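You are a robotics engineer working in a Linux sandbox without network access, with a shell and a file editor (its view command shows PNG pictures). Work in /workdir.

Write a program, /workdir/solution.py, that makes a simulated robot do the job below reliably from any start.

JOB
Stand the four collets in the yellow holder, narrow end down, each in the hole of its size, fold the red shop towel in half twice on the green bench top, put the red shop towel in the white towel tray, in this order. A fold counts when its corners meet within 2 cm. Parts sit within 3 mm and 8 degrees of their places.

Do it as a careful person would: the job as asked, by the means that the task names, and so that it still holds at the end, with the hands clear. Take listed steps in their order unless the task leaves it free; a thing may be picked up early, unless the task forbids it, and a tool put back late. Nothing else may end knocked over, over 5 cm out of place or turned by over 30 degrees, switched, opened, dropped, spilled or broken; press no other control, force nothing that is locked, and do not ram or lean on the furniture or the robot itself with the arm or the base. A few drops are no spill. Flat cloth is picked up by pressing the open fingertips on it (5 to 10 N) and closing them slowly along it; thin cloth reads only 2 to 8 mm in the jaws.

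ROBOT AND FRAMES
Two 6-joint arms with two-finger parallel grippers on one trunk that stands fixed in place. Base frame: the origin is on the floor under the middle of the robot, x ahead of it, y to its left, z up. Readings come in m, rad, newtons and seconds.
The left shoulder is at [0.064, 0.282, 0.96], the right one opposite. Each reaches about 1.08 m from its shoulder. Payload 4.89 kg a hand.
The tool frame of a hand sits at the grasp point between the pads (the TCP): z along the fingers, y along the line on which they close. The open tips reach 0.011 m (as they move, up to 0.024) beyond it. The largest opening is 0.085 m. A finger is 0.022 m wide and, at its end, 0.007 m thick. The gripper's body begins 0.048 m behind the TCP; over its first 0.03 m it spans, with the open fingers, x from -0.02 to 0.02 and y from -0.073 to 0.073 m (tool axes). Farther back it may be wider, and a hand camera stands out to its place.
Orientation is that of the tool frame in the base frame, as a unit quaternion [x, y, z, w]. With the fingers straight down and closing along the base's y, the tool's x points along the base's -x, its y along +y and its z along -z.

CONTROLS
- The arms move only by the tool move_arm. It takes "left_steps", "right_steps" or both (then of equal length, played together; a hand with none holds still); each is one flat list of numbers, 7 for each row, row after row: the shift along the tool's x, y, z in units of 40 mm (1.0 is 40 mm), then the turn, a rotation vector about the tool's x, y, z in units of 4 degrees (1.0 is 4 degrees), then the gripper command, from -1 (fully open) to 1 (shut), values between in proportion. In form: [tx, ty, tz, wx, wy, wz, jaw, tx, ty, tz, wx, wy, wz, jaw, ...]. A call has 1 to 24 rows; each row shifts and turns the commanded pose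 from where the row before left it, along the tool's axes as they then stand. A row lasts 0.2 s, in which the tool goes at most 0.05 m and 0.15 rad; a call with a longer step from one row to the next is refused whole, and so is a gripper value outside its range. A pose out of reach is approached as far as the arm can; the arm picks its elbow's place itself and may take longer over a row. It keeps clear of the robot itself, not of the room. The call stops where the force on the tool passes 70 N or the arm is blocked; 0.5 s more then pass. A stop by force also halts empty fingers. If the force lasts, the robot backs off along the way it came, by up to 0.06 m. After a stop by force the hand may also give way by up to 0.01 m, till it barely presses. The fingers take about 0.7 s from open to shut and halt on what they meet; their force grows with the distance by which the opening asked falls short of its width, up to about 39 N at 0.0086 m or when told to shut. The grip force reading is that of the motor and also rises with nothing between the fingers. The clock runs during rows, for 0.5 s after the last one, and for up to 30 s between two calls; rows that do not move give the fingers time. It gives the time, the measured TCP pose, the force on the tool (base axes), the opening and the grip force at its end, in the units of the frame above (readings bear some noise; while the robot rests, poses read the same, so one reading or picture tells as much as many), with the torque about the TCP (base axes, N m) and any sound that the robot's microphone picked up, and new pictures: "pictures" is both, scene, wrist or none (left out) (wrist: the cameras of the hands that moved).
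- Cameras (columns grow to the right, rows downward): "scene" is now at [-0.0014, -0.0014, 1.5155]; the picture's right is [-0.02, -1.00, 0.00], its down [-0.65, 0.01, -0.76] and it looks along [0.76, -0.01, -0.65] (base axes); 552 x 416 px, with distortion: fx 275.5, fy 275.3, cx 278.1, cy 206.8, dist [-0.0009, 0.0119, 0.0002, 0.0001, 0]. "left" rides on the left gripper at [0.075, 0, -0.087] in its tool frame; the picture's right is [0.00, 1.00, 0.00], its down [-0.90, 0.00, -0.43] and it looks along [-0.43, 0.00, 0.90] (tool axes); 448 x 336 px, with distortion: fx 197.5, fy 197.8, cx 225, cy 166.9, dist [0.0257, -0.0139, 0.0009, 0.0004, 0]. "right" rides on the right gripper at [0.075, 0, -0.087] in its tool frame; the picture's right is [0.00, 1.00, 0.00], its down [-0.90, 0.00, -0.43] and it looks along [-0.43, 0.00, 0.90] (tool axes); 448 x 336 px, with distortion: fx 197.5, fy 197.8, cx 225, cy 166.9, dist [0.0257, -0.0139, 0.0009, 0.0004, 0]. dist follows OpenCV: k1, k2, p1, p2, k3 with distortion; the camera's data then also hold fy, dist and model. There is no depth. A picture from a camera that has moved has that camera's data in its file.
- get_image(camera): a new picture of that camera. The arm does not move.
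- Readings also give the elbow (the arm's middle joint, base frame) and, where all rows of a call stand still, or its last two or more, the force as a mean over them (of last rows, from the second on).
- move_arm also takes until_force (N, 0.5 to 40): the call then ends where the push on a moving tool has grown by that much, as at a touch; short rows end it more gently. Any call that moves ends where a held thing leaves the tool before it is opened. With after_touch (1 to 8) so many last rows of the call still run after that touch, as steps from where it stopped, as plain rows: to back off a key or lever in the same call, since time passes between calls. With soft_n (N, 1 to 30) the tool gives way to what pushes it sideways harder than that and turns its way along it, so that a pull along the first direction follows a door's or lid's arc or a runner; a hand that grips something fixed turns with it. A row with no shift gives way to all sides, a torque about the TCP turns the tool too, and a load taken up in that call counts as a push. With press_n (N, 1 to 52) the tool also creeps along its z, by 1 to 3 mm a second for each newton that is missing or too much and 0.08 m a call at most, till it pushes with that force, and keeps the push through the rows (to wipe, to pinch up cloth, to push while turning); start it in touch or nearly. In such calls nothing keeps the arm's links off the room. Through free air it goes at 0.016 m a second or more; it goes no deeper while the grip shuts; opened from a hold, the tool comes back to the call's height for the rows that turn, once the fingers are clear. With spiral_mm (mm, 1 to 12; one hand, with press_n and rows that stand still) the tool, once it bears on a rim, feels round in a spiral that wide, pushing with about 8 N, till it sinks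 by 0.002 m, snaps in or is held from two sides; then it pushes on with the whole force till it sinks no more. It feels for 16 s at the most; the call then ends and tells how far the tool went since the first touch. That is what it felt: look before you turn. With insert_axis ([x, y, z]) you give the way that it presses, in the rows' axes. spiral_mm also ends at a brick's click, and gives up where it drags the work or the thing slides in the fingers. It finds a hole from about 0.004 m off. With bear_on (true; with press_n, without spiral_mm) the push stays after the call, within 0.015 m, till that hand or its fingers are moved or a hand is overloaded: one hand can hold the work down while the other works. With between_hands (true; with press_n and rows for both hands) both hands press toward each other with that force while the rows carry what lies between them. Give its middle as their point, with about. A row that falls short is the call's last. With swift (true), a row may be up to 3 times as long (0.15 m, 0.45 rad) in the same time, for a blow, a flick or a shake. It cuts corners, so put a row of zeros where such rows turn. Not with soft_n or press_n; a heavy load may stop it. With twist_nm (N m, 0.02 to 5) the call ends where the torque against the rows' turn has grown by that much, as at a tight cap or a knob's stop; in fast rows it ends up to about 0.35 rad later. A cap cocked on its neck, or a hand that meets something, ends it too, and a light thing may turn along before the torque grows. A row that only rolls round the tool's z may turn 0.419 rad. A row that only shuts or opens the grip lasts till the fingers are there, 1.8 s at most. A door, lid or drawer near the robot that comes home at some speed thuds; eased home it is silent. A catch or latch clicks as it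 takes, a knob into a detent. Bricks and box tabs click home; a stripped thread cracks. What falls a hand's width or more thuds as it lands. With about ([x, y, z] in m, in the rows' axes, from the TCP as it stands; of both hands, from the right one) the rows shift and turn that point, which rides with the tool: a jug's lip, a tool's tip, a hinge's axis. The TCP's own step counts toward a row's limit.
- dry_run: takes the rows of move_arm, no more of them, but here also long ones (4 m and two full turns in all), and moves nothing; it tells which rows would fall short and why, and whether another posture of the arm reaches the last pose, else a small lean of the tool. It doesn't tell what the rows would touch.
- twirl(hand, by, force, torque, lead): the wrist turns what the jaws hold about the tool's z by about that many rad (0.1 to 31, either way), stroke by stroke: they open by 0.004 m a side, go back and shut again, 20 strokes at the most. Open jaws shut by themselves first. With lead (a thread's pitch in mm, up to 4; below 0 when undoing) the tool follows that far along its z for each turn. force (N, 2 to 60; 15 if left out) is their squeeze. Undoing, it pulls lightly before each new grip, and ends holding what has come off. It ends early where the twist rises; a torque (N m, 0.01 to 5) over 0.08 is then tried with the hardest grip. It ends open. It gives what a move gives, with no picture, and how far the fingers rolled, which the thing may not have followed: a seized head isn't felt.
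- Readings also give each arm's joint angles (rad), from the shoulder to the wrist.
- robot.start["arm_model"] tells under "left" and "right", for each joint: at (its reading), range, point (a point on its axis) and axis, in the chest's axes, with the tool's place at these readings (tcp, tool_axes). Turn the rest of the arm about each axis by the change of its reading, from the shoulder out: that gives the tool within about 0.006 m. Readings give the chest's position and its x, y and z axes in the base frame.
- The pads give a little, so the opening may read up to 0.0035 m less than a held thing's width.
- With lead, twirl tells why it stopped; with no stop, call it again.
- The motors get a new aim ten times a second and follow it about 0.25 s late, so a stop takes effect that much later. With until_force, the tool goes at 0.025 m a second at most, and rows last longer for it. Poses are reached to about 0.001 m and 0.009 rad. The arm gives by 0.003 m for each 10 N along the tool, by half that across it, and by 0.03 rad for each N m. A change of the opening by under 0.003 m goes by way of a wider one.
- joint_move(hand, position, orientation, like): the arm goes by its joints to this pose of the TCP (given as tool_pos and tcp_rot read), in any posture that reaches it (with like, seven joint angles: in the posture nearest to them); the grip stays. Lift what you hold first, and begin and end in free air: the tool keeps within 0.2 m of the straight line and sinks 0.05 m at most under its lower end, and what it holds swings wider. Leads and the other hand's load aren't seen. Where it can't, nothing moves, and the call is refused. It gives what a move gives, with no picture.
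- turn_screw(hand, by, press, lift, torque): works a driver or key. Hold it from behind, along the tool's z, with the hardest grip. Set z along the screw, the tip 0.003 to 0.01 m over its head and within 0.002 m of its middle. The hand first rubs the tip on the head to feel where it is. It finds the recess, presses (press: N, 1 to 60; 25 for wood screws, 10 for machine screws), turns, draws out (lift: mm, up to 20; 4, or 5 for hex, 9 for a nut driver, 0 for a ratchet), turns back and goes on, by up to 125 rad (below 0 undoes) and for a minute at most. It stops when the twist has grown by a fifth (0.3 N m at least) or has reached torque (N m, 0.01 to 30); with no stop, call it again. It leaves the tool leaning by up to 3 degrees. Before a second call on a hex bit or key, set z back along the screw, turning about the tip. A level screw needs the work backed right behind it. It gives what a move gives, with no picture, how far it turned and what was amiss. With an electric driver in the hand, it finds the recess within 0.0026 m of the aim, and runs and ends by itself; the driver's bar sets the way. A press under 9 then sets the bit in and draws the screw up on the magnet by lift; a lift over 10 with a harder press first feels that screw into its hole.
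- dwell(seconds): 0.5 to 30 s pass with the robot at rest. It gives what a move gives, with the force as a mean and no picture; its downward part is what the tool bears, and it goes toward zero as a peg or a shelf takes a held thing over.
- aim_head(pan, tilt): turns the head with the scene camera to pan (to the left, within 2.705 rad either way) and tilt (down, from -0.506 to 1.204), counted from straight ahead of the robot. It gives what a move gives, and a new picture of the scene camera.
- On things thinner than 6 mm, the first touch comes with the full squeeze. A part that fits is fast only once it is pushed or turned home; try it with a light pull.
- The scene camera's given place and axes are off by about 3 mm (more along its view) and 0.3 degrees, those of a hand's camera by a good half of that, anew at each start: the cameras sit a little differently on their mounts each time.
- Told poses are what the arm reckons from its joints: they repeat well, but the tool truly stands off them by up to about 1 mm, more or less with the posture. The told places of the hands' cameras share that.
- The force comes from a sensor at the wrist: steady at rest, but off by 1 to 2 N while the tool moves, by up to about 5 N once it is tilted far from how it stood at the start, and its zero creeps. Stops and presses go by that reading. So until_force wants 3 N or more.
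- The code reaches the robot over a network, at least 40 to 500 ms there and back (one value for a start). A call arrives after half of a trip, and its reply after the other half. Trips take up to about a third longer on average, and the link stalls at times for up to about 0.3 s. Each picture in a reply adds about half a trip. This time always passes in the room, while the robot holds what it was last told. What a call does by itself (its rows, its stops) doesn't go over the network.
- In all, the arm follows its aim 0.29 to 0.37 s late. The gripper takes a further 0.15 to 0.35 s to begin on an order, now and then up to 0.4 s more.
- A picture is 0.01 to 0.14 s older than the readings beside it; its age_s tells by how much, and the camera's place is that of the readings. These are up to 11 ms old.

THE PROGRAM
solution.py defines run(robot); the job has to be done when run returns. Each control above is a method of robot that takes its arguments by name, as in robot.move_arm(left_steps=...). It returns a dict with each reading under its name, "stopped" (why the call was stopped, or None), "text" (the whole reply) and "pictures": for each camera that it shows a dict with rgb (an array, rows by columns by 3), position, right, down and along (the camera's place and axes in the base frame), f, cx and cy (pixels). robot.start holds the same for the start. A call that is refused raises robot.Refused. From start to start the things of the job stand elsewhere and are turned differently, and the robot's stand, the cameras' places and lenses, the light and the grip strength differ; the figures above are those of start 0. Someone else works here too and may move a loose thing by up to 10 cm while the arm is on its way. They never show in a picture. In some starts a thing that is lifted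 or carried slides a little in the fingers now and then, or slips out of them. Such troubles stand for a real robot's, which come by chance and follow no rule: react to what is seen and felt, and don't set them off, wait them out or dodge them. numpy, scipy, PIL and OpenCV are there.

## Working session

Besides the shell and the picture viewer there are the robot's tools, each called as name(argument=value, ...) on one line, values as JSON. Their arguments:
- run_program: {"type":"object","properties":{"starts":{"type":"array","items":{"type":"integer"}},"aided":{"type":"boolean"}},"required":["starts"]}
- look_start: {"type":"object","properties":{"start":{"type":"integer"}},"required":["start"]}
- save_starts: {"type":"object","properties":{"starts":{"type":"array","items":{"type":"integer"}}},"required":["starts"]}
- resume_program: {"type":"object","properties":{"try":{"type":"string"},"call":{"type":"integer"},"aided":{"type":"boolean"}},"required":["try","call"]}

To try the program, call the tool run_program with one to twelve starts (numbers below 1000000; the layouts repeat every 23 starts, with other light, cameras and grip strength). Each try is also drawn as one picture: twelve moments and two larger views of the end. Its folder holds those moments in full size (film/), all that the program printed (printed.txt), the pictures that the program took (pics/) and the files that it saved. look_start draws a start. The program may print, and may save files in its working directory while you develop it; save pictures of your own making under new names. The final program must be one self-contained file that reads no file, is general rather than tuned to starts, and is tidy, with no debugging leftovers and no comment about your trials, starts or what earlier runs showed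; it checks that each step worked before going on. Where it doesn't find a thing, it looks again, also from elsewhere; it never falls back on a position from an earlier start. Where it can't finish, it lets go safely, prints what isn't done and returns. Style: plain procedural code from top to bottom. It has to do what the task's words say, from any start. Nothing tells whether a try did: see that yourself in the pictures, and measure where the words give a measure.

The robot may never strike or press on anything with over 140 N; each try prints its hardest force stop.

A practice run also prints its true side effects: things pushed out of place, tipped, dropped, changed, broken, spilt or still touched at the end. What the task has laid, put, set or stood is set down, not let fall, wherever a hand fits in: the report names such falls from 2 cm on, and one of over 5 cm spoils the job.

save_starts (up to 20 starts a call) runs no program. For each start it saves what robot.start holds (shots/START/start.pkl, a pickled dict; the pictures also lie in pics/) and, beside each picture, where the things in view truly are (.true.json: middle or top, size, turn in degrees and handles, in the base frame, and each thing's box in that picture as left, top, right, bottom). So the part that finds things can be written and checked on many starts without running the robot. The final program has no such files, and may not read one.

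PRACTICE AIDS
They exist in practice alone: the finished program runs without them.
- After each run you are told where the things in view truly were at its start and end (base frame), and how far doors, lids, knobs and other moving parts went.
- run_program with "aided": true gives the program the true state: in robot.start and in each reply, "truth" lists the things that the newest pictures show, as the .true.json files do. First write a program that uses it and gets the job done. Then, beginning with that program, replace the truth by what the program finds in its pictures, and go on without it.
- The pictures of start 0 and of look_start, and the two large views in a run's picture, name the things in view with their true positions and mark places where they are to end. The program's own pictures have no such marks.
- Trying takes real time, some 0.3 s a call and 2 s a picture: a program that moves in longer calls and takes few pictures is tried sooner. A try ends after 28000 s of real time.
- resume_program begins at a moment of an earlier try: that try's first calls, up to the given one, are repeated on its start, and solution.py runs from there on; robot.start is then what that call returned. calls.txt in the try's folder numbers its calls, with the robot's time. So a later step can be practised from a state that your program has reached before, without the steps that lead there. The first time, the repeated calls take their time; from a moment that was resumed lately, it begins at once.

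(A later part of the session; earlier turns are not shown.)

```bash
cd /workdir && wc -l dev/m_*.py && cat dev/m_parts.py
```

```text
  514 dev/m_cloth.py
  253 dev/m_collets.py
  264 dev/m_motion.py
   43 dev/m_outline.py
  166 dev/m_parts.py
   43 dev/m_run.py
  220 dev/m_survey.py
  110 dev/m_vision.py
 1613 total


# ---------------------------------------------------------------- seeing collets and holder

def lattice(half, step):
    marks = np.arange(-half, half + step / 2, step)
    return np.array([[x, y, 0] for x in marks for y in marks])


def rim_steps(pic, image, centres, radius, ring=ALL_ROUND):
    """For each centre, how much brighter the image is just outside a circle than inside, all round."""
    soft = np.clip(np.linalg.norm(centres[0] - pic["position"]) / pic["f"], 0.001, 0.002)
    outer, inner = (sample(pic, centres[:, None] + (radius + side) * ring, image) for side in (soft, -soft))
    return outer - inner


def whiteness(pic):
    if "whiteness" not in pic:
        pic["whiteness"] = np.log(pic["rgb"].min(2) + np.float32(25))
    return pic["whiteness"]


def face_scores(pic, kind, tops, ring=ALL_ROUND):
    """For each top, how well a dark bore shows there, and how well a bright face."""
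    bore = rim_steps(pic, whiteness(pic), tops, COLLETS[kind]["bore"] / 2, ring)
    face = -rim_steps(pic, whiteness(pic), tops, COLLETS[kind]["face"] / 2, ring)
    return [steps.mean(1) - 0.7 * steps.std(1) for steps in (bore, face)]


def fit_face(pic, kind, top, half=0.003, bright=True):
    """Score and place of the best match, near the top given, of an upright collet's wide end."""
    for grid in (lattice(half, 0.001), lattice(0.001, 0.0002)):
        inside, outside = face_scores(pic, kind, top + grid)
        scores = np.minimum(inside + outside, 5 * np.minimum(inside, outside)) if bright else inside
        top = top + grid[np.argmax(scores)]
    return scores.max(), top


def bore_near(pic, kind, top, half):
    """Where the collet's bore is, or None. Right under the hand its face mirrors the hand and is not bright."""
    score, found = fit_face(pic, kind, top, half, bright=False)
    face = found + (COLLETS[kind]["bore"] + COLLETS[kind]["face"]) / 4 * ALL_ROUND
    yellow = is_yellow(sample(pic, face[None])).mean()
    note(" bore", kind, float(score), found - top, yellow)
    return found if score > 0.33 and yellow < 0.4 else None


def standing_collets(pic):
    """Score, kind and top of each collet that the picture shows upright on the bench."""
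    image = whiteness(pic)
    pits = np.max([cv2.GaussianBlur(image, (0, 0), 1.6 * s) - cv2.GaussianBlur(image, (0, 0), s)
                   for s in (1.2, 2, 3.2, 5, 8)], 0) * past_fingers(pic)
    spots = np.argwhere((pits == ndimage.maximum_filter(pits, 9)) & (pits > 0.05))
    found = []
    for row, col in sorted(spots, key=lambda spot: -pits[tuple(spot)])[:25]:
        fits = []
        for kind, collet in COLLETS.items():
            z = state["bench"] + collet["length"]
            score, top = fit_face(pic, kind, np.r_[on_plane(pic, [col, row], z)[0], z])
            fits.append((score, kind, top))
        found.append(max(fits, key=lambda fit: fit[0]))
    return sorted([fit for fit in found if fit[0] > 0.25], key=lambda fit: -fit[0])


def fit_cocked(pics, kind, hole):
    """Score, middle and axis of the best match of a collet that sticks aslant in the hole, wide end up."""
    length, fits = COLLETS[kind]["length"], []
    grid = np.vstack([lattice(0.004, 0.001) + (length - depth) * UP for depth in np.arange(0.001, 0.014, 0.002)])
    for tilt, turn in itertools.product((0.33, 0.48, 0.63), np.arange(16) * np.pi / 8):
        rot = Rotation.from_euler("yz", [tilt, turn]).as_matrix()
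        tops = hole + grid @ rot.T
        scores = np.mean([face_scores(pic, kind, tops, ALL_ROUND @ rot.T)[0] for pic in pics], 0)
        fits.append((scores.max(), tops[np.argmax(scores)] - length / 2 * rot[:, 2], rot[:, 2]))
    return max(fits, key=lambda fit: fit[0])


def holes_in(pic, centres):
    """Middle and radius of the holder's four round holes among the places given, the smallest first."""
    image, radii = np.log(pic["rgb"].sum(2) + 60.0), np.arange(0.008, 0.021, 0.0005)
    scores = np.array([np.percentile(rim_steps(pic, image, centres, radius), 20, 1) for radius in radii])
    holes = []
    for _ in COLLETS:
        size, index = np.unravel_index(np.argmax(scores), scores.shape)
        if scores[size, index] < 0.02:
            return None
        near = centres[index] + lattice(0.0014, 0.0002)
        fine = radii[size] + np.arange(-4, 5) * 0.0002
        fits = np.array([np.sqrt(np.maximum(rim_steps(pic, image, near, radius), 0)).mean(1) for radius in fine])
        best = np.unravel_index(np.argmax(fits), fits.shape)
        holes.append(np.r_[near[best[1]], fine[best[0]]])
        scores[:, np.linalg.norm(centres - centres[index], axis=1) < 0.025] = 0
    return np.array(sorted(holes, key=lambda hole: hole[3]))


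def steel_share(pic):
    """From 0 to 1, how near each pixel's hue is to plain grey, judged against the bench's green."""
    rgb = cv2.GaussianBlur(pic["rgb"].astype(np.float32), (0, 0), 0.7) + 8
    tint = np.log(rgb[..., ::2] / rgb[..., 1:2])
    grey = np.median(tint[is_green(rgb)], 0) + [0.24, 0.18]
    return np.clip(1.5 - np.linalg.norm(tint - grey, axis=2) / 0.18, 0, 1).astype(np.float32)


def collet_skin(kind):
    """Points and area-sized normals over a collet whose wide end points along z."""
    radius, length, face = (COLLETS[kind][key] * part for key, part in (("width", 0.5), ("length", 1), ("face", 0.5)))
    narrow = radius - 0.1 * length
    corners = [(0, 0), (narrow, 0), (radius, 0.68), (radius, 0.76), (radius, 0.84), (face, 1), (0, 1)]
    rings = np.vstack([np.linspace(a, b, count, endpoint=False)
                       for a, b, count in zip(corners, corners[1:], (3, 7, 1, 1, 2, 3))] + corners[-1:])
    rings = (rings - [0, 0.5]) * [1, length]
    middles, steps = (rings[1:] + rings[:-1]) / 2, np.diff(rings, axis=0)
    ways = heading(np.arange(20) * np.pi / 10).T
    points = np.array([[*(r * way), z] for r, z in middles for way in ways])
    normals = np.array([[*(r * dz * way), -r * dr] for (r, _), (dr, dz) in zip(middles, steps) for way in ways])
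    return points, normals * np.pi / 10 / (2 * radius * length)


def fit_collet(pics, kind, start):
    """Score, middle and axis (towards the wide end) of a collet in any attitude, from several pictures."""
    points, normals = collet_skin(kind)
    groove = abs(points[:, 2] / COLLETS[kind]["length"] - 0.22) < 0.01
    bore = np.linalg.norm(points[:, :2], axis=1) < COLLETS[kind]["bore"] / 2
    lines = [cv2.morphologyEx(whiteness(pic), cv2.MORPH_BLACKHAT, np.ones((5, 5))) for pic in pics]
    layers = [np.dstack([steel_share(pic), cv2.GaussianBlur(dark, (0, 0), 0.8)]) for pic, dark in zip(pics, lines)]

    def placed(values):
        return start + 0.01 * values[:3], Rotation.from_euler("yz", values[3:]).as_matrix()

    def misfit(values):
        middle, rot = placed(values)
        there, out, total = middle + points @ rot.T, normals @ rot.T, 0
        for pic, layer in zip(pics, layers):
            sight = unit(pic["position"] - middle)
            shown = np.maximum(out @ sight, 0)
            skyward = np.clip(0.5 + 3 * (2 * shown * out[:, 2] / (out * out).sum(1) - sight[2]), 0, 1)
            steel, dark = sample(pic, there[None], layer)[0].T
            total += (shown * ~bore) @ (skyward * (steel - skyward / 2))
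            total += 4 * shown[groove] @ (2 * dark - np.roll(dark, 20) - np.roll(dark, -20))[groove]
        return -total / len(pics)

    def refined(values, calls):
        options = {"initial_simplex": values + 0.3 * np.vstack([np.zeros(5), np.eye(5)]), "maxfev": calls}
        return optimize.minimize(misfit, values, method="Nelder-Mead", options=options)

    rough = [refined(np.array([0, 0, 0, tilt, turn]), 50)
             for tilt in (0.6, 1.5, 2.4) for turn in np.arange(8) * np.pi / 4]
    best = min((refined(fit.x, 200) for fit in sorted(rough, key=lambda fit: fit.fun)[:6]), key=lambda fit: fit.fun)
    middle, rot = placed(best.x)
    return -best.fun, middle, rot[:, 2]


def steel_spots(pic):
    """Places on the bench where the picture shows steel that is none of the known collets, the largest first."""
    points = chart_points(state["bench"] + 0.025)
    steel = sample(pic, points, steel_share(pic) * past_fingers(pic)) > 0.6
    steel &= state["top"] & (points[..., 0] > state["front"] + 0.02) & (outside_box(state["tray"], points) > 0.02)
    steel &= outside_box(state["holder"], points) < 0.36
    steel = ndimage.binary_fill_holes(steel).astype(np.uint8)
    labels, _ = ndimage.label(cv2.morphologyEx(steel, cv2.MORPH_OPEN, disc(0.003)))
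    areas = np.bincount(labels.ravel()) * CELL ** 2
    spots = [points[labels == k].mean(0) for k in np.argsort(-areas) if 0.0001 < areas[k] < 0.004]
    for kind, (middle, axis) in state["collets"].items():
        top = middle + 0.4 * COLLETS[kind]["length"] * abs(axis[2]) * UP
        spots = [spot for spot in spots
                 if np.linalg.norm(np.cross(top - spot, unit(spot - pic["position"]))) > COLLETS[kind]["width"] / 2]
    return spots
```

```bash
cd /workdir && cat dev/m_collets.py
```

```text
# ---------------------------------------------------------------- step 1: the collets
# A collet's place is its middle and its axis, which points to the wide end. A hold on it is the
# slant of the fingers against that axis, the point on the axis that they cross, and how far past it they reach.

def upright(kind, top):
    return top - COLLETS[kind]["length"] / 2 * UP, UP


def seat_top(kind):
    return np.r_[state["holes"][kind][:2], state["bench"] + HOLE_FLOOR + COLLETS[kind]["length"]]


def is_seated(pic, kind):
    top = bore_near(pic, kind, seat_top(kind), 0.005)
    return top is not None and np.linalg.norm(top - seat_top(kind)) < 0.003


def standing_top(pics, kind, spot):
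    """The top of such a collet standing near the spot, at the height on which the pictures agree, or None."""
    level = state["bench"] + COLLETS[kind]["length"]
    bores = [bore_near(pic, kind, np.r_[spot[:2], level], 0.025) for pic in pics]
    if any(bore is None for bore in bores):
        return None
    tops = min((np.array([np.r_[on_plane(pic, project(pic, bore), z)[0], z] for pic, bore in zip(pics, bores)])
                for z in level + np.arange(0, 0.03, 0.002)), key=lambda tops: tops.std(0).sum())
    return tops.mean(0) if tops.std(0).sum() < 0.003 else None


def inspect_spot(kinds, spot):
    """Looks at the spot from three sides and notes which of the collets is there and how it lies."""
    pics = []
    for yaw in (-2.1, 0, 2.1):
        go("left", eye_pose("left", spot, 0.1, yaw), width=OPEN, rest=1)
        pics.append(picture("left"))
    for kind in kinds:
        top = standing_top(pics, kind, spot)
        if top is not None:
            state["collets"][kind] = upright(kind, top)
            return
    fits = {kind: fit_collet(pics, kind, spot - 0.005 * UP) for kind in kinds}
    kind = max(kinds, key=lambda kind: fits[kind][0] * COLLETS[kind]["width"] * COLLETS[kind]["length"])
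    note(" fit", kind, float(fits[kind][0]), fits)
    if fits[kind][0] > 0.18:
        state["collets"][kind] = fits[kind][1:]


def search_collets(kinds):
    """Sweeps the left hand's camera over the bench round the holder until the collets named are seen."""
    known = state["collets"]
    for offset in itertools.product((0.03, 0.18, -0.1), (0.14, -0.02, 0.28, -0.16, -0.3)):
        q = eye_pose("left", state["holder"]["middle"] + offset, 0.2, -np.pi / 2)
        if not reaches("left", q):
            continue
        go("left", q, width=OPEN, rest=1)
        pic = picture("left")
        for _, kind, top in standing_collets(pic):
            if kind in kinds and kind not in known and outside_box(state["holder"], top) > -0.003:
                known[kind] = upright(kind, top)
        for spot in steel_spots(pic)[:3]:
            strayed = [kind for kind in COLLETS if kind in state["met"] and kind not in known]
            if strayed:
                inspect_spot(strayed, spot)
        state["met"] |= set(known)
        if all(kind in known for kind in kinds):
            return True
    state["met"] |= set(kinds)
    return False


def droop(axis, yaw):
    """The lean that fingers have at this yaw when they point along a collet towards its narrow end."""
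    return bearing([axis[2], -axis[:2] @ heading(yaw)])


def holding(place, yaw, hold):
    (middle, axis), (slant, point, past) = place, hold
    q = pose(middle, middle[2], wrap(slant + droop(axis, yaw)) * heading(yaw), yaw)
    return shifted(q, point * axis + past * axes(q)[:, 2])


def grip_cost(q, width):
    lean = np.linalg.norm(q[3:5])
    if lean > 1.3 or not all(reaches("left", shifted(q, z * UP)) for z in (0, 0.07)) or headroom("left", q) < 0.003:
        return np.inf
    return 200 * max(0.012 - finger_room(q, width, state["obstacles"]), 0) + lean + lean ** 2 + 0.1 * abs(q[5])


def ways_to_pick(kind):
    """Cost, yaw and hold of each way to take the collet as it lies, the best first."""
    (middle, axis), length = state["collets"][kind], COLLETS[kind]["length"]
    point = 0.25 * length * (axis[2] > -0.8)
    yaws = YAWS if abs(axis[2]) > 0.95 else [np.clip(bearing(way * axis), -2.75, 2.75) for way in (1, -1)]
    ways = []
    for yaw, lean in itertools.product(yaws, np.arange(-11, 9) * 0.1):
        if axis[2] > 0.95:
            room = 0.75 * length + HOLE_FLOOR - HOLDER_HEIGHT - 0.0025
        else:
            room = middle[2] + point * axis[2] - state["bench"] - 0.001
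        past = min((room - 0.011 * abs(np.sin(lean))) / np.cos(lean), 0.013)
        hold = (lean - droop(axis, yaw), point, past)
        cost = grip_cost(holding((middle, axis), yaw, hold), COLLETS[kind]["width"] + 0.016)
        if past > 0.002 and cost < np.inf:
            ways.append((cost, yaw, hold))
    return sorted(ways)


def best_way_to_set(kind, place, hold):
    poses = [holding(place, yaw, hold) for yaw in YAWS]
    return min(((grip_cost(q, COLLETS[kind]["width"] + 0.008), q) for q in poses), key=lambda way: way[0])


def holds_collet(kind):
    return 0.7 < opening("left") / COLLETS[kind]["width"] < 1.12


def release_collet(kind):
    set_jaws(["left"], COLLETS[kind]["width"] + 0.008, rest=2)
    q = where("left")
    back = shifted(q, -0.025 * axes(q)[:, 2] + 0.005 * UP)
    go("left", back, step=0.015)
    go("left", pose(back, max(back[2] + 0.04, state["bench"] + 0.09), back[3:5], back[5]), width=OPEN, rest=1)


def pick_collet(kind, yaw, hold):
    """Grips the collet, a standing one after two close looks; tells whether it is held."""
    (middle, axis), collet = state["collets"][kind], COLLETS[kind]
    stands = abs(axis[2]) > 0.95
    q = holding((middle, axis), yaw, hold)
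    go("left", shifted(q, 0.075 * UP), width=OPEN, rest=1)
    if stands:
        top = bore_near(picture("left"), kind, middle + collet["length"] / 2 * UP, 0.012)
        if top is None:
            return False
        q = holding((upright(kind, top)[0], axis), yaw, hold)
    go("left", shifted(q, 0.032 * UP), step=0.015, width=collet["width"] + 0.016, rest=1)
    if not stands or bore_near(picture("left"), kind, top, 0.003) is not None:
        go("left", q, step=0.005, until_force=5)
        if where("left")[2] - q[2] < hold[2] + 0.002:
            set_jaws(["left"], collet["width"] + 0.002)
            squeeze(["left"])
            note(" grip", opening("left"), state["reading"]["left_grip_force"], force("left"))
            if holds_collet(kind):
                return True
    release_collet(kind)
    return False


def carry_collet(kind, q, above):
    """Takes the held collet low and round the others to so far above the pose; tells whether it is still held."""
    here = where("left")
    lift = HOLDER_HEIGHT + 0.008
    others = np.array([[*middle[:2], 0.55 * COLLETS[other]["length"]] for other, (middle, _) in state["collets"].items()
                       if other != kind] + [[*hole[:2], 0] for other, hole in state["holes"].items() if other != kind])
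    routes = []
    for via in (here[:2] + q[:2]) / 2 + lattice(0.2, 0.02)[:, :2]:
        path = np.vstack([np.linspace(here[:2], via, 30), np.linspace(via, q[:2], 30)])
        gaps = np.linalg.norm(path[:, None] - others[:, :2], axis=2) - others[:, 2] - COLLETS[kind]["width"] / 2
        tight = (gaps.min(0) < np.minimum(0.012, gaps[[0, -1]].min(0) - 0.001)).any() or via[0] < state["front"] + 0.04
        routes.append((np.linalg.norm(np.diff(path, axis=0), axis=1).sum() + tight, tight, tuple(via)))
    _, tight, via = min(routes)
    if tight or np.linalg.norm(q[3:5]) > 0.7:
        lift += 0.032
    level = max(here[2] + lift, q[2] + above)
    middle = pose(via, level, ((here + q) / 2)[3:5], (here[5] + q[5]) / 2)
    go("left", shifted(here, (level - here[2]) * UP), within_reach("left", middle), shifted(q, (level - q[2]) * UP),
       shifted(q, above * UP), step=0.02, rest=1)
    return holds_collet(kind) and np.linalg.norm(where("left")[:2] - q[:2]) < 0.003


def seat_collet(kind):
    """Takes the upright collet and lowers it into its hole; gives its new place where that is known."""
    ways = ways_to_pick(kind)
    if not ways:
        raise Stuck(f"cannot reach the {kind} collet")
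    _, yaw, hold = ways[0]
    note("pick", kind, state["collets"][kind][0], ways[0])
    if not pick_collet(kind, yaw, hold):
        return None
    if opening("left") < 0.91 * COLLETS[kind]["width"]:
        release_collet(kind)
        return state["collets"][kind][0], -UP
    seat = upright(kind, seat_top(kind))
    _, q = best_way_to_set(kind, seat, hold)
    arrived = carry_collet(kind, q, HOLDER_HEIGHT - HOLE_FLOOR + 0.008)
    if arrived:
        go("left", shifted(q, -0.006 * UP), step=0.003, until_force=5)
        note(" down", where("left") - q, force("left"), opening("left"))
        if where("left")[2] > q[2] + 0.008 and holds_collet(kind):
            go("left", where("left"), rest=2, press_n=8, spiral_mm=6, insert_axis=(axes(q).T @ -UP).tolist())
            note(" spiral", where("left") - q, force("left"))
    release_collet(kind)
    return seat if arrived and is_seated(picture("left"), kind) else None


def right_collet(kind):
    """Stands a fallen collet up on a bare part of the bench; one that is upside down is first laid on its side."""
    spots = cells_of(cv2.erode(state["bare"].astype(np.uint8), disc(0.07)))[::40]
    room = np.linalg.norm(spots[:, None] - state["obstacles"][:, :2], axis=2).min(1)
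    far = np.linalg.norm(spots - state["holder"]["middle"] - [0, 0.2], axis=1)
    spot = spots[np.argmin(far - 3 * np.minimum(room, 0.12))]
    skin, _ = collet_skin(kind)
    plans, tilts = [], (0, 1.45, -1.45, 2.1, -2.1)
    for (cost, yaw, hold), tilt, turn in itertools.product(ways_to_pick(kind)[:200], tilts, YAWS[::2]):
        rot = Rotation.from_euler("yz", [tilt, turn]).as_matrix()
        place = (np.r_[spot, state["bench"] - (skin @ rot[2]).min()], rot[:, 2])
        q = holding(place, turn, hold)
        cost += grip_cost(q, COLLETS[kind]["width"] + 0.008) + 4 * min(abs(tilt), 1.5)
        plans.append((cost, yaw, hold, tuple(q)))
    cost, yaw, hold, q = min(plans, default=[np.inf] * 4)
    note("right", kind, state["collets"][kind], cost, yaw, hold, np.array(q))
    if cost == np.inf:
        raise Stuck(f"cannot get hold of the fallen {kind} collet")
    if pick_collet(kind, yaw, hold):
        if carry_collet(kind, np.array(q), 0.02):
            go("left", shifted(np.array(q), -0.008 * UP), step=0.003, until_force=4)
        release_collet(kind)


def unseated_collets():
    """Looks down on the holder; gives the collets that are not in their holes, and forgets their places."""
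    go("left", eye_pose("left", state["holder"]["middle"], 0.12, -np.pi / 2), width=OPEN, rest=1)
    pic = picture("left")
    missing = [kind for kind in COLLETS if not is_seated(pic, kind)]
    for kind in missing:
        del state["collets"][kind]
    return missing


def seat_collets(waiting):
    known = state["collets"]
    for _ in range(24):
        if not waiting:
            note_obstacles()
            return
        kind = waiting[0]
        if kind not in known and not search_collets([kind]):
            raise Stuck(f"cannot find the {kind} collet")
        note_obstacles(but=kind)
        place = seat_collet(kind) if known[kind][1][2] > 0.95 else right_collet(kind)
        del known[kind]
        if place is not None:
            known[kind] = place
            if place[1][2] > 0:
                waiting.remove(kind)
        waiting = waiting or unseated_collets()
    raise Stuck("the collets do not stay in their holes")


def stand_collets():
    search_collets(COLLETS)
    seat_collets(list(COLLETS))
```

```bash
cd /workdir && cat dev/m_cloth.py dev/m_outline.py dev/m_run.py
```

```text
# ---------------------------------------------------------------- seeing the towel

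def red_cells(pic):
    colours, seen = chart(pic, state["bench"] + 0.002 * (1 + state["folds"]))
    return is_red(cv2.GaussianBlur(colours, (0, 0), 0.8)) & seen & ~is_yellow(colours), seen


def crease_depth(pic, mask):
    """The strongest fine shading behind the corners that were just laid down: low where they lie smooth."""
    colours, seen = chart(pic, state["bench"] + 0.002 * (1 + state["folds"]))
    light = np.log(colours.sum(2) + 30)
    inner = cv2.erode((mask & seen).astype(np.uint8), disc(0.02)) > 0
    inner &= np.any([cells_near(xy, 0.08) for xy in state["laid"]], 0)
    return np.max(abs(cv2.GaussianBlur(light, (0, 0), 1.5) - cv2.GaussianBlur(light, (0, 0), 4))[inner], initial=0)


def towel_pictures():
    """Two pictures from above and from opposite sides: in the lane by both hands, beside it by one."""
    x, y = state["towel"]
    if abs(y - state["lane"]) < 0.15:
        travel([{hand: within_reach(hand, pose((np.clip(x, 0.7, 0.8), y + 0.1 * SIDE[hand]), state["bench"] + 0.3,
                                               (0, -0.15 * SIDE[hand]), -SIDE[hand] * np.pi / 2))
                 for hand in HANDS}], width=OPEN, rest=1)
        return [picture(hand) for hand in HANDS]
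    hand, pics = "left" if y > state["lane"] else "right", []
    park([OTHER[hand]])
    for yaw in (np.pi / 2, -np.pi / 2):
        go(hand, eye_pose(hand, (x, y), 0.26, yaw), width=OPEN, rest=1)
        pics.append(picture(hand))
    return pics


def view_towel():
    """The towel's outline, box and corners; what stands off the bench shows as the difference of two pictures."""
    for again in (False, True):
        if again:
            look_round("towel")
        pics = towel_pictures()
        (a, sees_a), (b, sees_b) = map(red_cells, pics)
        mask = largest_patch((a | ~sees_a) & (b | ~sees_b) & (a | b))
        if mask.sum() * CELL ** 2 > 0.008 and np.linalg.norm(cells_of(mask).mean(0) - state["towel"]) < 0.15:
            break
    else:
        raise Stuck("cannot see the towel")
    raised = cells_of((a ^ b) & sees_a & sees_b)
    rim = outline_of(mask)
    corners = corners_of(rim)
    for corner in corners:
        spill = np.sum(np.linalg.norm(raised - corner["tip"], axis=1) < 0.04) * CELL ** 2 / 0.08
        corner["doubt"] += max(spill - 0.002, 0) / 0.002
    view = {"mask": mask, "rim": rim, "corners": corners, "box": box_around(rim, 0),
            "creased": max(crease_depth(pic, mask) for pic in pics)}
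    state.update(towel=cells_of(mask).mean(0), laid=[])
    show_view(view, pics)
    return view


def still_there(view, hands):
    """Whether the cameras of these hands show no bare bench where the towel was seen."""
    inner = cv2.erode(view["mask"].astype(np.uint8), disc(0.015)) > 0
    bare = [np.sum(bare_cells(picture(hand), state["bench"]) & inner) * CELL ** 2 for hand in hands]
    if max(bare) > 0.0002: note(" bare", bare)
    return max(bare) < 0.0005


def corner_close_up(pic, tip, inward, within):
    """The tip of the towel's corner near the place given; that place itself where the corner does not show well."""
    red = red_cells(pic)[0] & cells_near(tip, within + 0.06)
    corners = corners_of(outline_of(largest_patch(red)), 30) if largest_patch(red).sum() > 400 else []
    near = [corner for corner in corners if np.linalg.norm(corner["tip"] - tip) < within
            and corner["inward"] @ inward > 0.85 and corner["doubt"] < 7]
    note(" tip", tip, [(corner["tip"], round(corner["doubt"], 1)) for corner in near])
    return min(near, key=lambda corner: corner["doubt"])["tip"] if near else tip


def short_hem(view):
    """The left and right corner of a straight short hem that faces the robot more than not, or None."""
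    hems = []
    for a, b in itertools.permutations(view["corners"], 2):
        run = (b["index"] - a["index"]) % len(view["rim"]) * 0.001
        line = a["tip"] - b["tip"]
        if (abs(np.linalg.norm(line) - SHORT) < 0.03 and run < SHORT + 0.03 and unit(line)[1] > 0.4
                and a["doubt"] + b["doubt"] < 9):
            hems.append((a, b))
    return min(hems, key=lambda hem: hem[0]["doubt"] + hem[1]["doubt"], default=None)


def is_folded(view, folds):
    """Whether the outline is the full rectangle of a towel folded so often with its corners together."""
    over = 2 * view["box"]["half"] - SIZES[folds]
    filled = view["mask"].sum() * CELL ** 2 / np.prod(2 * view["box"]["half"])
    notch = CELL * cv2.distanceTransform(hull_of(view["mask"]), cv2.DIST_L2, 5)[~view["mask"]].max()
    note(" folded?", folds, over, filled, view["creased"], notch)
    return (all(over > -0.005) and all(over < OVERSIZE[folds]) and filled > 0.86 and notch < 0.012
            and view["creased"] < 0.15)


# ---------------------------------------------------------------- spreading and sliding the towel

def holds_cloth(hand):
    return 0.0006 < opening(hand) < 0.02 and state["jaws"][hand] == 0


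def lift_hands(hands, height):
    travel([{hand: within_reach(hand, shifted(where(hand), height * UP)) for hand in hands}], step=0.02)


def pinch_pose(hand, corner):
    """Cost and pose of the easiest way to set both open fingertips on the corner, one behind the other."""
    spot, best = corner["tip"] + PLEAT_INSET * corner["inward"], (np.inf, None)
    deeper = np.clip((state["front"] + 0.03 - spot[0]) / max(corner["inward"][0], 0.1), 0, 0.06)
    spot = spot + deeper * corner["inward"]
    if (spot[0] < state["front"] + 0.025 or outside_box(state["holder"], spot) < 0.02
            or abs(outside_box(state["tray"], spot)) < 0.025):
        return best
    for flip, twist, lean in itertools.product((1, -1), (0, 0.25, -0.25, 0.5, -0.5), np.arange(-0.5, 0.51, 0.125)):
        yaw = wrap(bearing(corner["inward"]) + flip * np.pi / 2 + twist)
        cost = 2 * abs(twist) + abs(lean) + 8 * lean ** 2 + 40 * deeper + 0.05 * abs(yaw + SIDE[hand] * 1.2)
        q = pose(spot, state["bench"] + 0.011 * abs(np.sin(lean)) - tip_shortfall(PLEAT), lean * heading(yaw), yaw)
        if (cost < best[0] and abs(yaw) < 2.6 and reaches(hand, shifted(q, 0.05 * UP), 0.02)
                and headroom(hand, q) > 0.01 and finger_room(q, PLEAT, state["obstacles"]) > 0.006):
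            best = (cost, q)
    return best


def pinch(view, hand, q):
    """Presses the open fingertips on the cloth, closes them slowly along it and lifts; a weak hold is given up."""
    go(hand, within_reach(hand, shifted(q, 0.12 * UP)), shifted(q, 0.08 * UP), width=PLEAT, rest=1)
    if not still_there(view, [hand]):
        return
    go(hand, shifted(q, 0.035 * UP), step=0.02)
    go(hand, shifted(q, -0.008 * UP), step=0.0035, until_force=4)
    here = where(hand)
    if here[2] > q[2] + 0.018:
        lift_hands([hand], 0.08)
        return
    widths = [PLEAT] * 4 + list(np.linspace(PLEAT, 0.008, 9)[1:]) + [0.008] * 3 + [0] * 4
    play({hand: [here] * len(widths)}, {hand: widths}, press_n=7, insert_axis=(axes(here).T @ -UP).tolist())
    squeeze([hand])
    note("pinch", hand, q, here[2], opening(hand), state["reading"][hand + "_grip_force"])
    lift_hands([hand], 0.07)
    note(" lifted", opening(hand), state["reading"][hand + "_grip_force"])
    firm = opening(hand) > 0.0018 and state["reading"][hand + "_grip_force"] > 10
    if holds_cloth(hand) and not firm and len(state["tried"]) < 4:
        go(hand, shifted(q, 0.015 * UP), step=0.005, until_force=4)
        set_jaws([hand], PLEAT)
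        lift_hands([hand], 0.08)


def drag_over_edge(hand):
    """Lets the towel hang from the hand in front of the bench and draws it over the edge, which opens it."""
    front, length = state["front"], np.hypot(SHORT, LONG) - 0.04
    yaw = np.pi / 2 * np.sign(where(hand)[5])

    def at(x, height):
        return within_reach(hand, pose((x, state["lane"]), state["bench"] + height, yaw=yaw))

    end = max(x for x in np.arange(0.8, front + 0.06 + length, 0.005)
              if reaches(hand, at(x, 0.015)) and np.linalg.norm(at(x, 0.015)[3:5]) < 0.8)
    rest = front + 0.06 + length - end
    for poses, step in (([at(np.clip(state["towel"][0], 0.72, 0.85), 0.28), at(front + 0.06, length + 0.02)], 0.035),
                        ([at(front - 0.08, length), at(front - 0.08, 0.2), at(front - 0.07, 0.04)], 0.035),
                        ([at(x, 0.03) for x in np.linspace(front + 0.1, end, 4)], 0.025),
                        ([at(end - 0.01, 0.03 + 1.5 * rest), at(end, 0.015)], 0.025)):
        if holds_cloth(hand):
            go(hand, *poses, step=step)
    set_jaws([hand], PLEAT)
    lift_hands([hand], 0.08)
    state.update(towel=np.array([0.82, state["lane"]]), dragged=True, tried=[])


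def press_along(view, stations):
    """Sets the fingertips on the cloth at the first station and slides it through the others; tells whether it did."""
    hands = list(stations[0])
    travel([{hand: within_reach(hand, shifted(q, 0.08 * UP)) for hand, q in stations[0].items()}], width=0.02, rest=1)
    if view is not None and not still_there(view, hands):
        return False
    travel([{hand: shifted(q, 0.02 * UP) for hand, q in stations[0].items()}], step=0.02)
    for hand, q in stations[0].items():
        go(hand, shifted(q, -0.01 * UP), step=0.0025, until_force=3)
    rise = {hand: where(hand)[2] - state["bench"] for hand in hands}
    travel([{hand: shifted(q, rise[hand] * UP) for hand, q in poses.items()} for poses in stations[:1] * 2 + stations],
           step=0.012, turn=0.08, press_n=5)
    note("slide", [stations[-1][hand] - stations[0][hand] for hand in hands], list(rise.values()))
    lift_hands(hands, 0.04)
    return True


def faces_edge(corner):
    return corner["tip"][0] < state["front"] + 0.11 and corner["inward"][0] > 0.8


def way_to_edge(view, hand, corner):
    """Poses that slide the corner up to the bench's edge, or from there over it; None where that way is not free."""
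    spot = corner["tip"] + LEAD * corner["inward"]
    goal = np.array([state["front"] + LEAD + (-EDGE_GAP - CORNER_BITE if faces_edge(corner) else 0.04),
                     np.clip(corner["tip"][1], state["lane"] - 0.1, state["lane"] + 0.1)])
    path = np.linspace(spot, goal, 12)
    ahead = path[np.linalg.norm(path - spot, axis=1) > LEAD + 0.02]
    if (spot[0] < state["front"] + 0.012 or corner["inward"][0] < -0.3
            or any(view["mask"][row, col] for col, row in to_cells(ahead).astype(int))
            or min(outside_box(state[name], path).min() for name in ("holder", "tray")) < 0.05):
        return None
    return [within_reach(hand, pose(xy, state["bench"], yaw=yaw))
            for xy, yaw in zip(path, np.linspace(bearing(corner["inward"]), 0, 12))]


def draw_out(view):
    """Takes the towel by its likeliest corner and draws it out; after a drag that is mostly the one that trailed.

    A pleat leaves a crease, so the corner is slid over the bench's edge and gripped flat wherever that can be done.
    """
    choices = []
    for corner, hand in itertools.product(view["corners"], HANDS):
        track = None if state["layered"] else way_to_edge(view, hand, corner)
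        if track:
            cost, q = np.linalg.norm(track[0][3:5]) - SIDE[hand] * track[0][1] - 3, None
        else:
            cost, q = pinch_pose(hand, corner)
        tried = sum(np.linalg.norm(corner["tip"] - tip) < 0.02 for tip in state["tried"])
        trailed = state["dragged"] and corner["tip"][0] < view["rim"][:, 0].min() + 0.01
        choices.append((cost + corner["doubt"] + 2 * tried - 3 * trailed, hand, corner, track, q))
    cost, hand, corner, track, q = min(choices, key=lambda choice: choice[0], default=[np.inf] * 5)
    if cost == np.inf:
        raise Stuck("cannot get hold of the towel")
    state["tried"].append(corner["tip"])
    park([OTHER[hand]])
    if not track:
        pinch(view, hand, q)
    elif press_along(view, [{hand: q} for q in track]):
        state["towel"] = state["towel"] + (track[-1] - track[0])[:2] / 2
        if faces_edge(corner) and grip_overhang({hand: edge_pose(hand, track[-1][1], 0)}):
            lift_from_edge(hand)
    if holds_cloth(hand):
        state["layered"] = track is not None and opening(hand) > 0.0022
        drag_over_edge(hand)


def slide(view, spots, pivot, goal, turn):
    """With fingertips on two spots, brings the towel's pivot to the goal and turns it; tells whether it did."""
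    def track(yaw, tilt):
        stations = []
        for part in np.linspace(0, 1, 6):
            spin = np.c_[heading(part * turn), across(heading(part * turn))]
            left, right = (pivot + part * (goal - pivot) + spin @ (spot - pivot) for spot in spots)
            line = unit(left - right)
            stations.append({hand: within_reach(hand, pose(xy, state["bench"], -SIDE[hand] * tilt * line,
                                                           bearing(line) - np.pi / 2 - SIDE[hand] * yaw))
                             for hand, xy in zip(HANDS, (left, right))})
        return stations

    def room(stations):
        return min(min(0.025, gap_between(poses), *(headroom(hand, q) + 0.015 for hand, q in poses.items()))
                   for poses in stations)

    return press_along(view, max((track(yaw, tilt) for tilt in (0, 0.15, 0.3) for yaw in (0, np.pi / 2)), key=room))


def slide_hem(view, left, right, x, inset=0.035):
    """Brings the towel's near edge, given by its ends, square across the lane at x."""
    along, inset = unit(left - right), min(inset, np.linalg.norm(left - right) / 2 - 0.05)
    spots = [end - side * inset * along - 0.05 * across(along) for end, side in ((left, 1), (right, -1))]
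    return slide(view, spots, (left + right) / 2, np.array([x, state["lane"]]), wrap(np.pi / 2 - bearing(along)))


def line_up_spread(view):
    """Gives the ends of a short hem that lies flat and square near the bench's edge, or makes one move towards that.

    The side to which the halved towel will lie open is chosen so that the corner last dragged by ends lowest.
    """
    hem = short_hem(view)
    if hem is not None:
        left, right = (corner["tip"] for corner in hem)
        askew = left[0] - right[0]
        if abs(askew) > 0.03 or np.linalg.norm((left + right) / 2 - [state["front"] + 0.04, state["lane"]]) > 0.03:
            if abs(askew) > 0.08:
                state["open side"] = np.sign(askew)
            slide_hem(view, left, right, state["front"] + 0.035, 0.05)
            return None
        if all(corner["doubt"] < 4.5 for corner in hem) and abs(np.linalg.norm(left - right) - SHORT) < 0.017:
            return left, right
    draw_out(view)
    return None


def line_up_folded(view):
    """Gives the near ends of the folded towel once it lies lengthwise in the lane, or turns it towards that."""
    middle, axis, half = (view["box"][key] for key in ("middle", "axis", "half"))
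    goal, turn = np.array([state["front"] + 0.04 + half[0], state["lane"]]), -bearing(axis)
    if abs(turn) < 0.12 and np.linalg.norm(middle - goal) < 0.025:
< truncated lines 293-298 >
...w, [middle + side * 0.75 * half[1] * heading(np.pi / 2 - turn / 2) for side in (1, -1)], middle, goal, turn)
    return None


# ---------------------------------------------------------------- taking the towel at the bench's edge

def edge_pose(hand, y, splay):
    """The flattest pose in which the hand meets the bench's front edge, with its wrist swung outward by the splay."""
    for lean in np.arange(1.45, 0.9, -0.02):
        q = pose((state["front"] - EDGE_GAP, y), state["bench"] + 0.001, lean * heading(-SIDE[hand] * splay),
                 -SIDE[hand] * (np.pi / 2 + splay))
        if reaches(hand, shifted(q, [-0.03, 0, -0.01]), 0.005):
            break
    return q


def grip_overhang(poses):
    """Lifts the jutting cloth with the lower finger and shuts the upper one on it; after a miss it is slid back.

    The finger draws back as it rises, which strokes a drooping corner straight. Four layers are first bent
    upward as they will be when laid down, so that they don't shift against each other then.
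    """
    def lower_pad_at(x, z, width=0.055):
        return {hand: shifted(q, [x, 0, z] + axes(q) @ [0, np.sign(axes(q)[2, 1]) * width / 2, tip_shortfall(width)])
                for hand, q in poses.items()}

    def narrow(z, to):
        widths = [*np.linspace(0.055, to, 7), to, to]
        play({hand: [lower_pad_at(-STROKE, z, width)[hand] for width in widths] for hand in poses},
             {hand: [*widths[1:], to] for hand in poses})

    depth, slot = 0.033 + 0.006 * state["folds"], 0.01 + 0.002 * state["folds"]
    travel([lower_pad_at(-0.005 - depth, 0.06), lower_pad_at(-0.01 - depth, -depth)], width=0.055)
    travel([lower_pad_at(0.001, -depth)], step=0.015)
    travel([lower_pad_at(0.001, -0.02), lower_pad_at(-0.005, -0.011), lower_pad_at(-STROKE, 0)], step=0.005)
    if state["folds"] < 2:
        narrow(0, slot)
        travel([lower_pad_at(0.002, -0.002, slot), lower_pad_at(0, -0.002, slot)], step=0.004)
    else:
        poses = {hand: pose(q, q[2], unit(q[3:5]), q[5]) for hand, q in poses.items()}
        travel([lower_pad_at(-STROKE, 0.003)], turn=0.08)
        narrow(0.003, 0.009)
    snap("jaws", *poses)
    squeeze(poses)
    note("gripped", [(opening(hand), state["reading"][hand + "_grip_force"]) for hand in poses])
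    if all(map(holds_cloth, poses)):
        return True
    set_jaws(poses, 0.03, rest=2)
    travel([lower_pad_at(-0.04, -0.012, 0.03), lower_pad_at(-0.04, 0.08)], step=0.02)
    middle = np.array([state["front"] + 0.07, np.mean([q[1] for q in poses.values()])])
    slide(None, [middle + [0, 0.05], middle - [0, 0.05]], middle, middle + [0.06, 0], 0)
    return False


def carry(stations, step):
    """Takes the hands that hold the towel through the stations; tells whether they all still hold it."""
    for _ in range(2):
        if not all(map(holds_cloth, stations[0])) or not travel(stations, step=step, rest=1):
            break
    return all(map(holds_cloth, stations[0]))


def lift_from_edge(hand):
    """Raises the corner held at the bench's edge to above the bench."""
    start = where(hand)
    return carry([{hand: pose(start[:2] + [x, 0], state["bench"] + height, (lean, 0), start[5])}
                  for x, height, lean in ((0.015, 0.055, 1.1), (0.08, 0.165, 0.6), (0.16, 0.27, 0.15))], 0.015)


def release(hands, way):
    """Opens the jaws so that only the finger on the side given moves away, and never downward; then lifts the hands."""
    widths = list(np.linspace(0, 0.045, 8)[1:]) + [0.045] * 3
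    tracks = {}
    for hand in hands:
        q = where(hand)
        slope = abs(axes(q)[2, 1])
        tracks[hand] = [shifted(q, np.r_[way, slope + 4 * width] * width / 2) for width in [0, 0] + widths[:-2]]
    play(tracks, {hand: [max(width, 0.009) for width in widths] for hand in hands})
    lift_hands(hands, 0.05)


def after_slip():
    """Frees the hands; one that still holds the towel first draws it onto the bench."""
    for hand in HANDS:
        if not holds_cloth(hand):
            go(hand, shifted(where(hand), [-0.02, 0, 0.06]), width=OPEN)
            park([hand])
    for hand in filter(holds_cloth, HANDS):
        lift_hands([hand], 0.06)
        drag_over_edge(hand)
    look_round("towel")
    state.update(layered=state["folds"] > 0, folds=0)


# ---------------------------------------------------------------- steps 2 and 3: folding and stowing

def fold(width):
    """Takes the two jutting corners and lays them on the opposite two.

    The open towel is first hung in front of the bench and drawn flat over its edge, and is folded back towards
    the robot. The halved one, whose layers are to stay together, stays on the bench and is folded away from it.
    """
    for splay in np.arange(0, 0.4, 0.04):
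        poses = {hand: edge_pose(hand, state["lane"] + SIDE[hand] * (width / 2 - INSET), splay) for hand in HANDS}
        if gap_between(poses) > 0.06:
            break
    if not grip_overhang(poses):
        return
    front, span = state["front"], where("left")[1] - where("right")[1] - 0.002
    half = SIZES[state["folds"]][0] / 2
    way = 1 if state["folds"] else -1
    origin, ahead = np.array([front + (0.07 + half if way > 0 else 0.035), state["lane"]]), heading(0)

    def at(x, height, lean=0.0):
        return {hand: within_reach(hand, pose(origin + x * ahead + side * span / 2 * across(ahead),
                                              state["bench"] + height, lean * ahead - side * splay * across(ahead),
                                              bearing(ahead) - side * (np.pi / 2 + splay * lean / 2)))
                for hand, side in SIDE.items()}

    def arc(degrees, lean=0.0):
        x, height = (half - 0.028) * heading(np.radians(degrees))
        return at(-way * (half + x), height, -way * lean)

    def far_hem(within):
        left, right = (corner_close_up(picture(hand), origin + SIDE[hand] * (span / 2 + INSET) * across(ahead),
                                       unit(-way * ahead - SIDE[hand] * across(ahead)), within) for hand in HANDS)
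        return (left + right) / 2, across(unit(right - left))

    edge = front - origin[0]
    if way < 0:
        held = (carry([at(edge - 0.03, 0.1, 1.1), at(edge - 0.06, LONG - 0.02, 0.2),
                       at(edge - 0.09, LONG - 0.07)], 0.035)
                and carry([at(edge - 0.07, 0.04)], 0.035)
                and carry([at(edge + half, 0.03), at(edge + LONG - 0.012, 0.08)], 0.025)
                and carry([arc(degrees) for degrees in (50, 70, 90, 105)], 0.02))
    else:
        held = carry([at(edge - 0.02, 0.04, 1.0), at(edge - 0.015, 0.085, 0.5),
                      arc(70, -0.2), arc(90), arc(105)], 0.015)
    lean, height, tab = (0.25, 0.024, 0.025) if state["folds"] else (0.2, 0.016, 0.027)
    if held:
        origin, ahead = far_hem(0.05)
        snap("target", *HANDS, size=2)
        held = carry([at(-way * (tab + 0.9 * (above - height)), above, -way * lean)
                      for above in (0.57 * half, 0.035)], 0.015)
    if held:
        origin, ahead = far_hem(0.02)
        held = carry([at(-way * tab, height, -way * lean)], 0.01)
    if not held:
        after_slip()
        return
    note(" forces", force("left"), force("right"))
    snap("down", *HANDS)
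    release(HANDS, way * ahead)
    snap("free", *HANDS)
    state.update(folds=state["folds"] + 1, towel=origin - way * half / 2 * ahead, dragged=False,
                 laid=[q[:2] for q in at(0, 0).values()])


def stow(view, corner):
    """Takes the towel by the corner where its four layers end, lays it into the tray and pats that corner flat."""
    tray, floor, middle = state["tray"], state["bench"] + TRAY_FLOOR, view["box"]["middle"]
    turn, half = wrap(np.pi - bearing(corner - middle)), np.hypot(SHORT, LONG) / 4
    if not slide(view, [middle + side * 0.055 * heading(np.pi / 2 - turn / 2) for side in (1, -1)], corner,
                 np.array([state["front"] - EDGE_GAP - STROKE - STACK_BITE, state["lane"]]), turn):
        return
    park(["left"])
    side, free = state["open side"], 2 * half - STACK_BITE
    if not grip_overhang({"right": edge_pose("right", state["lane"], 0) * [1, 1, 1, 1, 1, side]}):
        return

    def ahead():
        return heading(bearing(tray["axis"]) - side * np.arctan2(SHORT, LONG))

    def at(x, height, lean=0.15):
        return {"right": within_reach("right", pose(tray["middle"] + x * ahead(), floor + height, lean * ahead(),
                                                    bearing(ahead()) + side * np.pi / 2))}

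    held = lift_from_edge("right") and carry([at(half, free + 0.06)], 0.02)
    if held:
        follow_tray()
        park(["left"])
        snap("hang", "right", size=2)
        held = (carry([at(half + 0.055, free + 0.05)], 0.02)
                and carry([at(half + 0.055, free + 0.018), at(half + 0.015, free - 0.01, 0.4),
                           at(half + 0.025 - 0.65 * free, 0.5 * free, 0.7)], 0.01)
                and carry([at(half + 0.03 - free, 0.045, 0.8), at(half + 0.004 - free, 0.02, 0.7)], 0.008))
    if not held:
        after_slip()
        return
    note(" forces", force("right"))
    snap("down", "right", size=2)
    release(["right"], -ahead())
    snap("half", "right", size=2)
    travel([at(0.035 - half, 0.07, 0), at(0.035 - half, 0.03, 0)], width=0.01, step=0.015)
    travel([at(0.035 - half, -0.002, 0)], step=0.003, until_force=3)
    lift_hands(["right"], 0.07)
    snap("free", "right", size=2)
    state.update(towel=tray["middle"], laid=[tray["middle"] - half * ahead()])


def fold_and_stow_towel():
    """Looks at the towel before each move, so that whatever went wrong is taken up again from where it stands."""
    for _ in range(MOVES):
        view = view_towel()
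        if state["folds"] and not is_folded(view, state["folds"]):
            state.update(folds=0, layered=True)
        outside = outside_box(state["tray"], view["rim"])
        if state["folds"] == 2 and outside.max() < 0:
            return
        if np.median(outside) < 0.02:
            state["folds"] = 0
        ends = line_up_folded(view) if state["folds"] else line_up_spread(view)
        if ends is not None and state["folds"] == 2:
            stow(view, ends[0] if state["open side"] > 0 else ends[1])
        elif ends is not None and slide_hem(view, *ends, state["front"] - OVERHANG):
            fold(np.linalg.norm(ends[0] - ends[1]))
    raise Stuck("the towel does not stay folded")

# ---------------------------------------------------------------- the towel's outline

def outline_of(mask):
    """The patch's rim, anticlockwise from above, as points one millimetre apart."""
    fine = cv2.resize(cv2.GaussianBlur(mask.astype(np.float32), (0, 0), 0.7), None, fx=3, fy=3) > 0.42
    rim = max(cv2.findContours(fine.astype(np.uint8), cv2.RETR_EXTERNAL, cv2.CHAIN_APPROX_NONE)[0], key=len)
    rim = ndimage.gaussian_filter1d(from_cells((rim[:, 0] - 1) / 3), 2, axis=0, mode="wrap")
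    if cv2.contourArea(rim.astype(np.float32), oriented=True) < 0:
        rim = rim[::-1]
    run = np.r_[0, np.cumsum(np.linalg.norm(np.diff(rim, axis=0), axis=1))]
    marks = np.arange(0, run[-1], 0.001)
    return np.stack([np.interp(marks, run, rim[:, k]) for k in (0, 1)], -1)


def line_through(points):
    """Middle, direction (first to last) and scatter of the best line through the points."""
    middle = points.mean(0)
    _, spread, ways = np.linalg.svd(points - middle, full_matrices=False)
    return middle, ways[0] * np.sign(ways[0] @ (points[-1] - points[0])), spread[1] / np.sqrt(len(points))


def corner_at(rim, index, arm=45):
    (a, u, rough_a), (b, v, rough_b) = (line_through(rim.take(index + way * np.arange(6, arm), 0, mode="wrap"))
                                        for way in (1, -1))
    inward = unit(u + v)
    near = rim.take(index + np.arange(-12, 13), 0, mode="wrap")
    meet = a + u * (across(v) @ (b - a)) / (across(v) @ u + 1e-9)
    blunt = np.min((near - meet) @ inward)
    return {"index": index, "tip": meet + inward * (blunt - 0.002), "inward": inward, "blunt": abs(blunt),
            "angle": np.arccos(np.clip(u @ v, -1, 1)), "rough": rough_a + rough_b}


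def corners_of(rim, arm=45):
    """The sharp outward bends of the rim, each with a doubt that is low for a flat square corner."""
    ahead, behind = np.roll(rim, -25, 0) - rim, np.roll(rim, 25, 0) - rim
    angle = np.arctan2(ahead[:, 0] * behind[:, 1] - ahead[:, 1] * behind[:, 0], (ahead * behind).sum(1)) % (2 * np.pi)
    peaks = np.flatnonzero((angle == ndimage.minimum_filter1d(angle, 51, mode="wrap")) & (angle < 2.5))
    found = [corner_at(rim, index, arm) for index in peaks]
    for corner in found:
        corner["doubt"] = (abs(corner["angle"] - np.pi / 2) / 0.2 + corner["rough"] / 0.001
                           + max(corner["blunt"] - 0.002, 0) / 0.003)
    return [corner for corner in found if np.linalg.norm(corner["tip"] - rim[corner["index"]]) < 0.02]


# ---------------------------------------------------------------- the job

def let_go():
    """Sets whatever is still held down on the bench, opens the jaws and takes the arms aside."""
    holders = [hand for hand in HANDS if state["jaws"][hand] == 0 and opening(hand) > 0.0006]
    if holders:
        lift_hands(holders, 0.06)
        middle = np.mean([where(hand)[1] for hand in holders])
        down = {hand: pose((state["front"] + 0.18, state["lane"] + where(hand)[1] - middle), state["bench"] + 0.004,
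                           yaw=where(hand)[5]) for hand in holders}
        travel([{hand: within_reach(hand, shifted(q, 0.45 * UP)) for hand, q in down.items()},
                {hand: within_reach(hand, shifted(q, 0.06 * UP)) for hand, q in down.items()}], step=0.03)
        travel([{hand: within_reach(hand, q) for hand, q in down.items()}], step=0.004, until_force=4)
        set_jaws(holders, 0.06, rest=2)
    lift_hands(HANDS, 0.08)
    set_jaws(HANDS, OPEN)
    park(HANDS)


def run(robot):
    state.clear()
    state.update({"robot": robot, "reading": robot.start, "jaws": dict.fromkeys(HANDS, OPEN), "camera error": {},
                  "bench": BENCH_HEIGHT, "collets": {}, "met": set(), "folds": 0, "dragged": False,
                  "layered": False, "open side": 1, "tried": [], "laid": []})
    begin(robot)  # DEBUG
    to_do = ["stand the collets in the holder", "fold the towel twice and put it in the tray"]
    try:
        survey()
        note("lane", state["lane"], state["front"], state["bench"])
        stand_collets()
        first = to_do.pop(0)
        fold_and_stow_towel()
        to_do = [first]
        park(HANDS)
        seat_collets(unseated_collets())
        print("Done: the collets stand in the holder and the folded towel lies in the tray.")
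        note("DONE")
    except (Stuck, robot.Refused, ValueError, IndexError) as trouble:
        print(f"Not done: {'; '.join(to_do)} ({trouble}).")
        note("STUCK", trouble)
    let_go()
```

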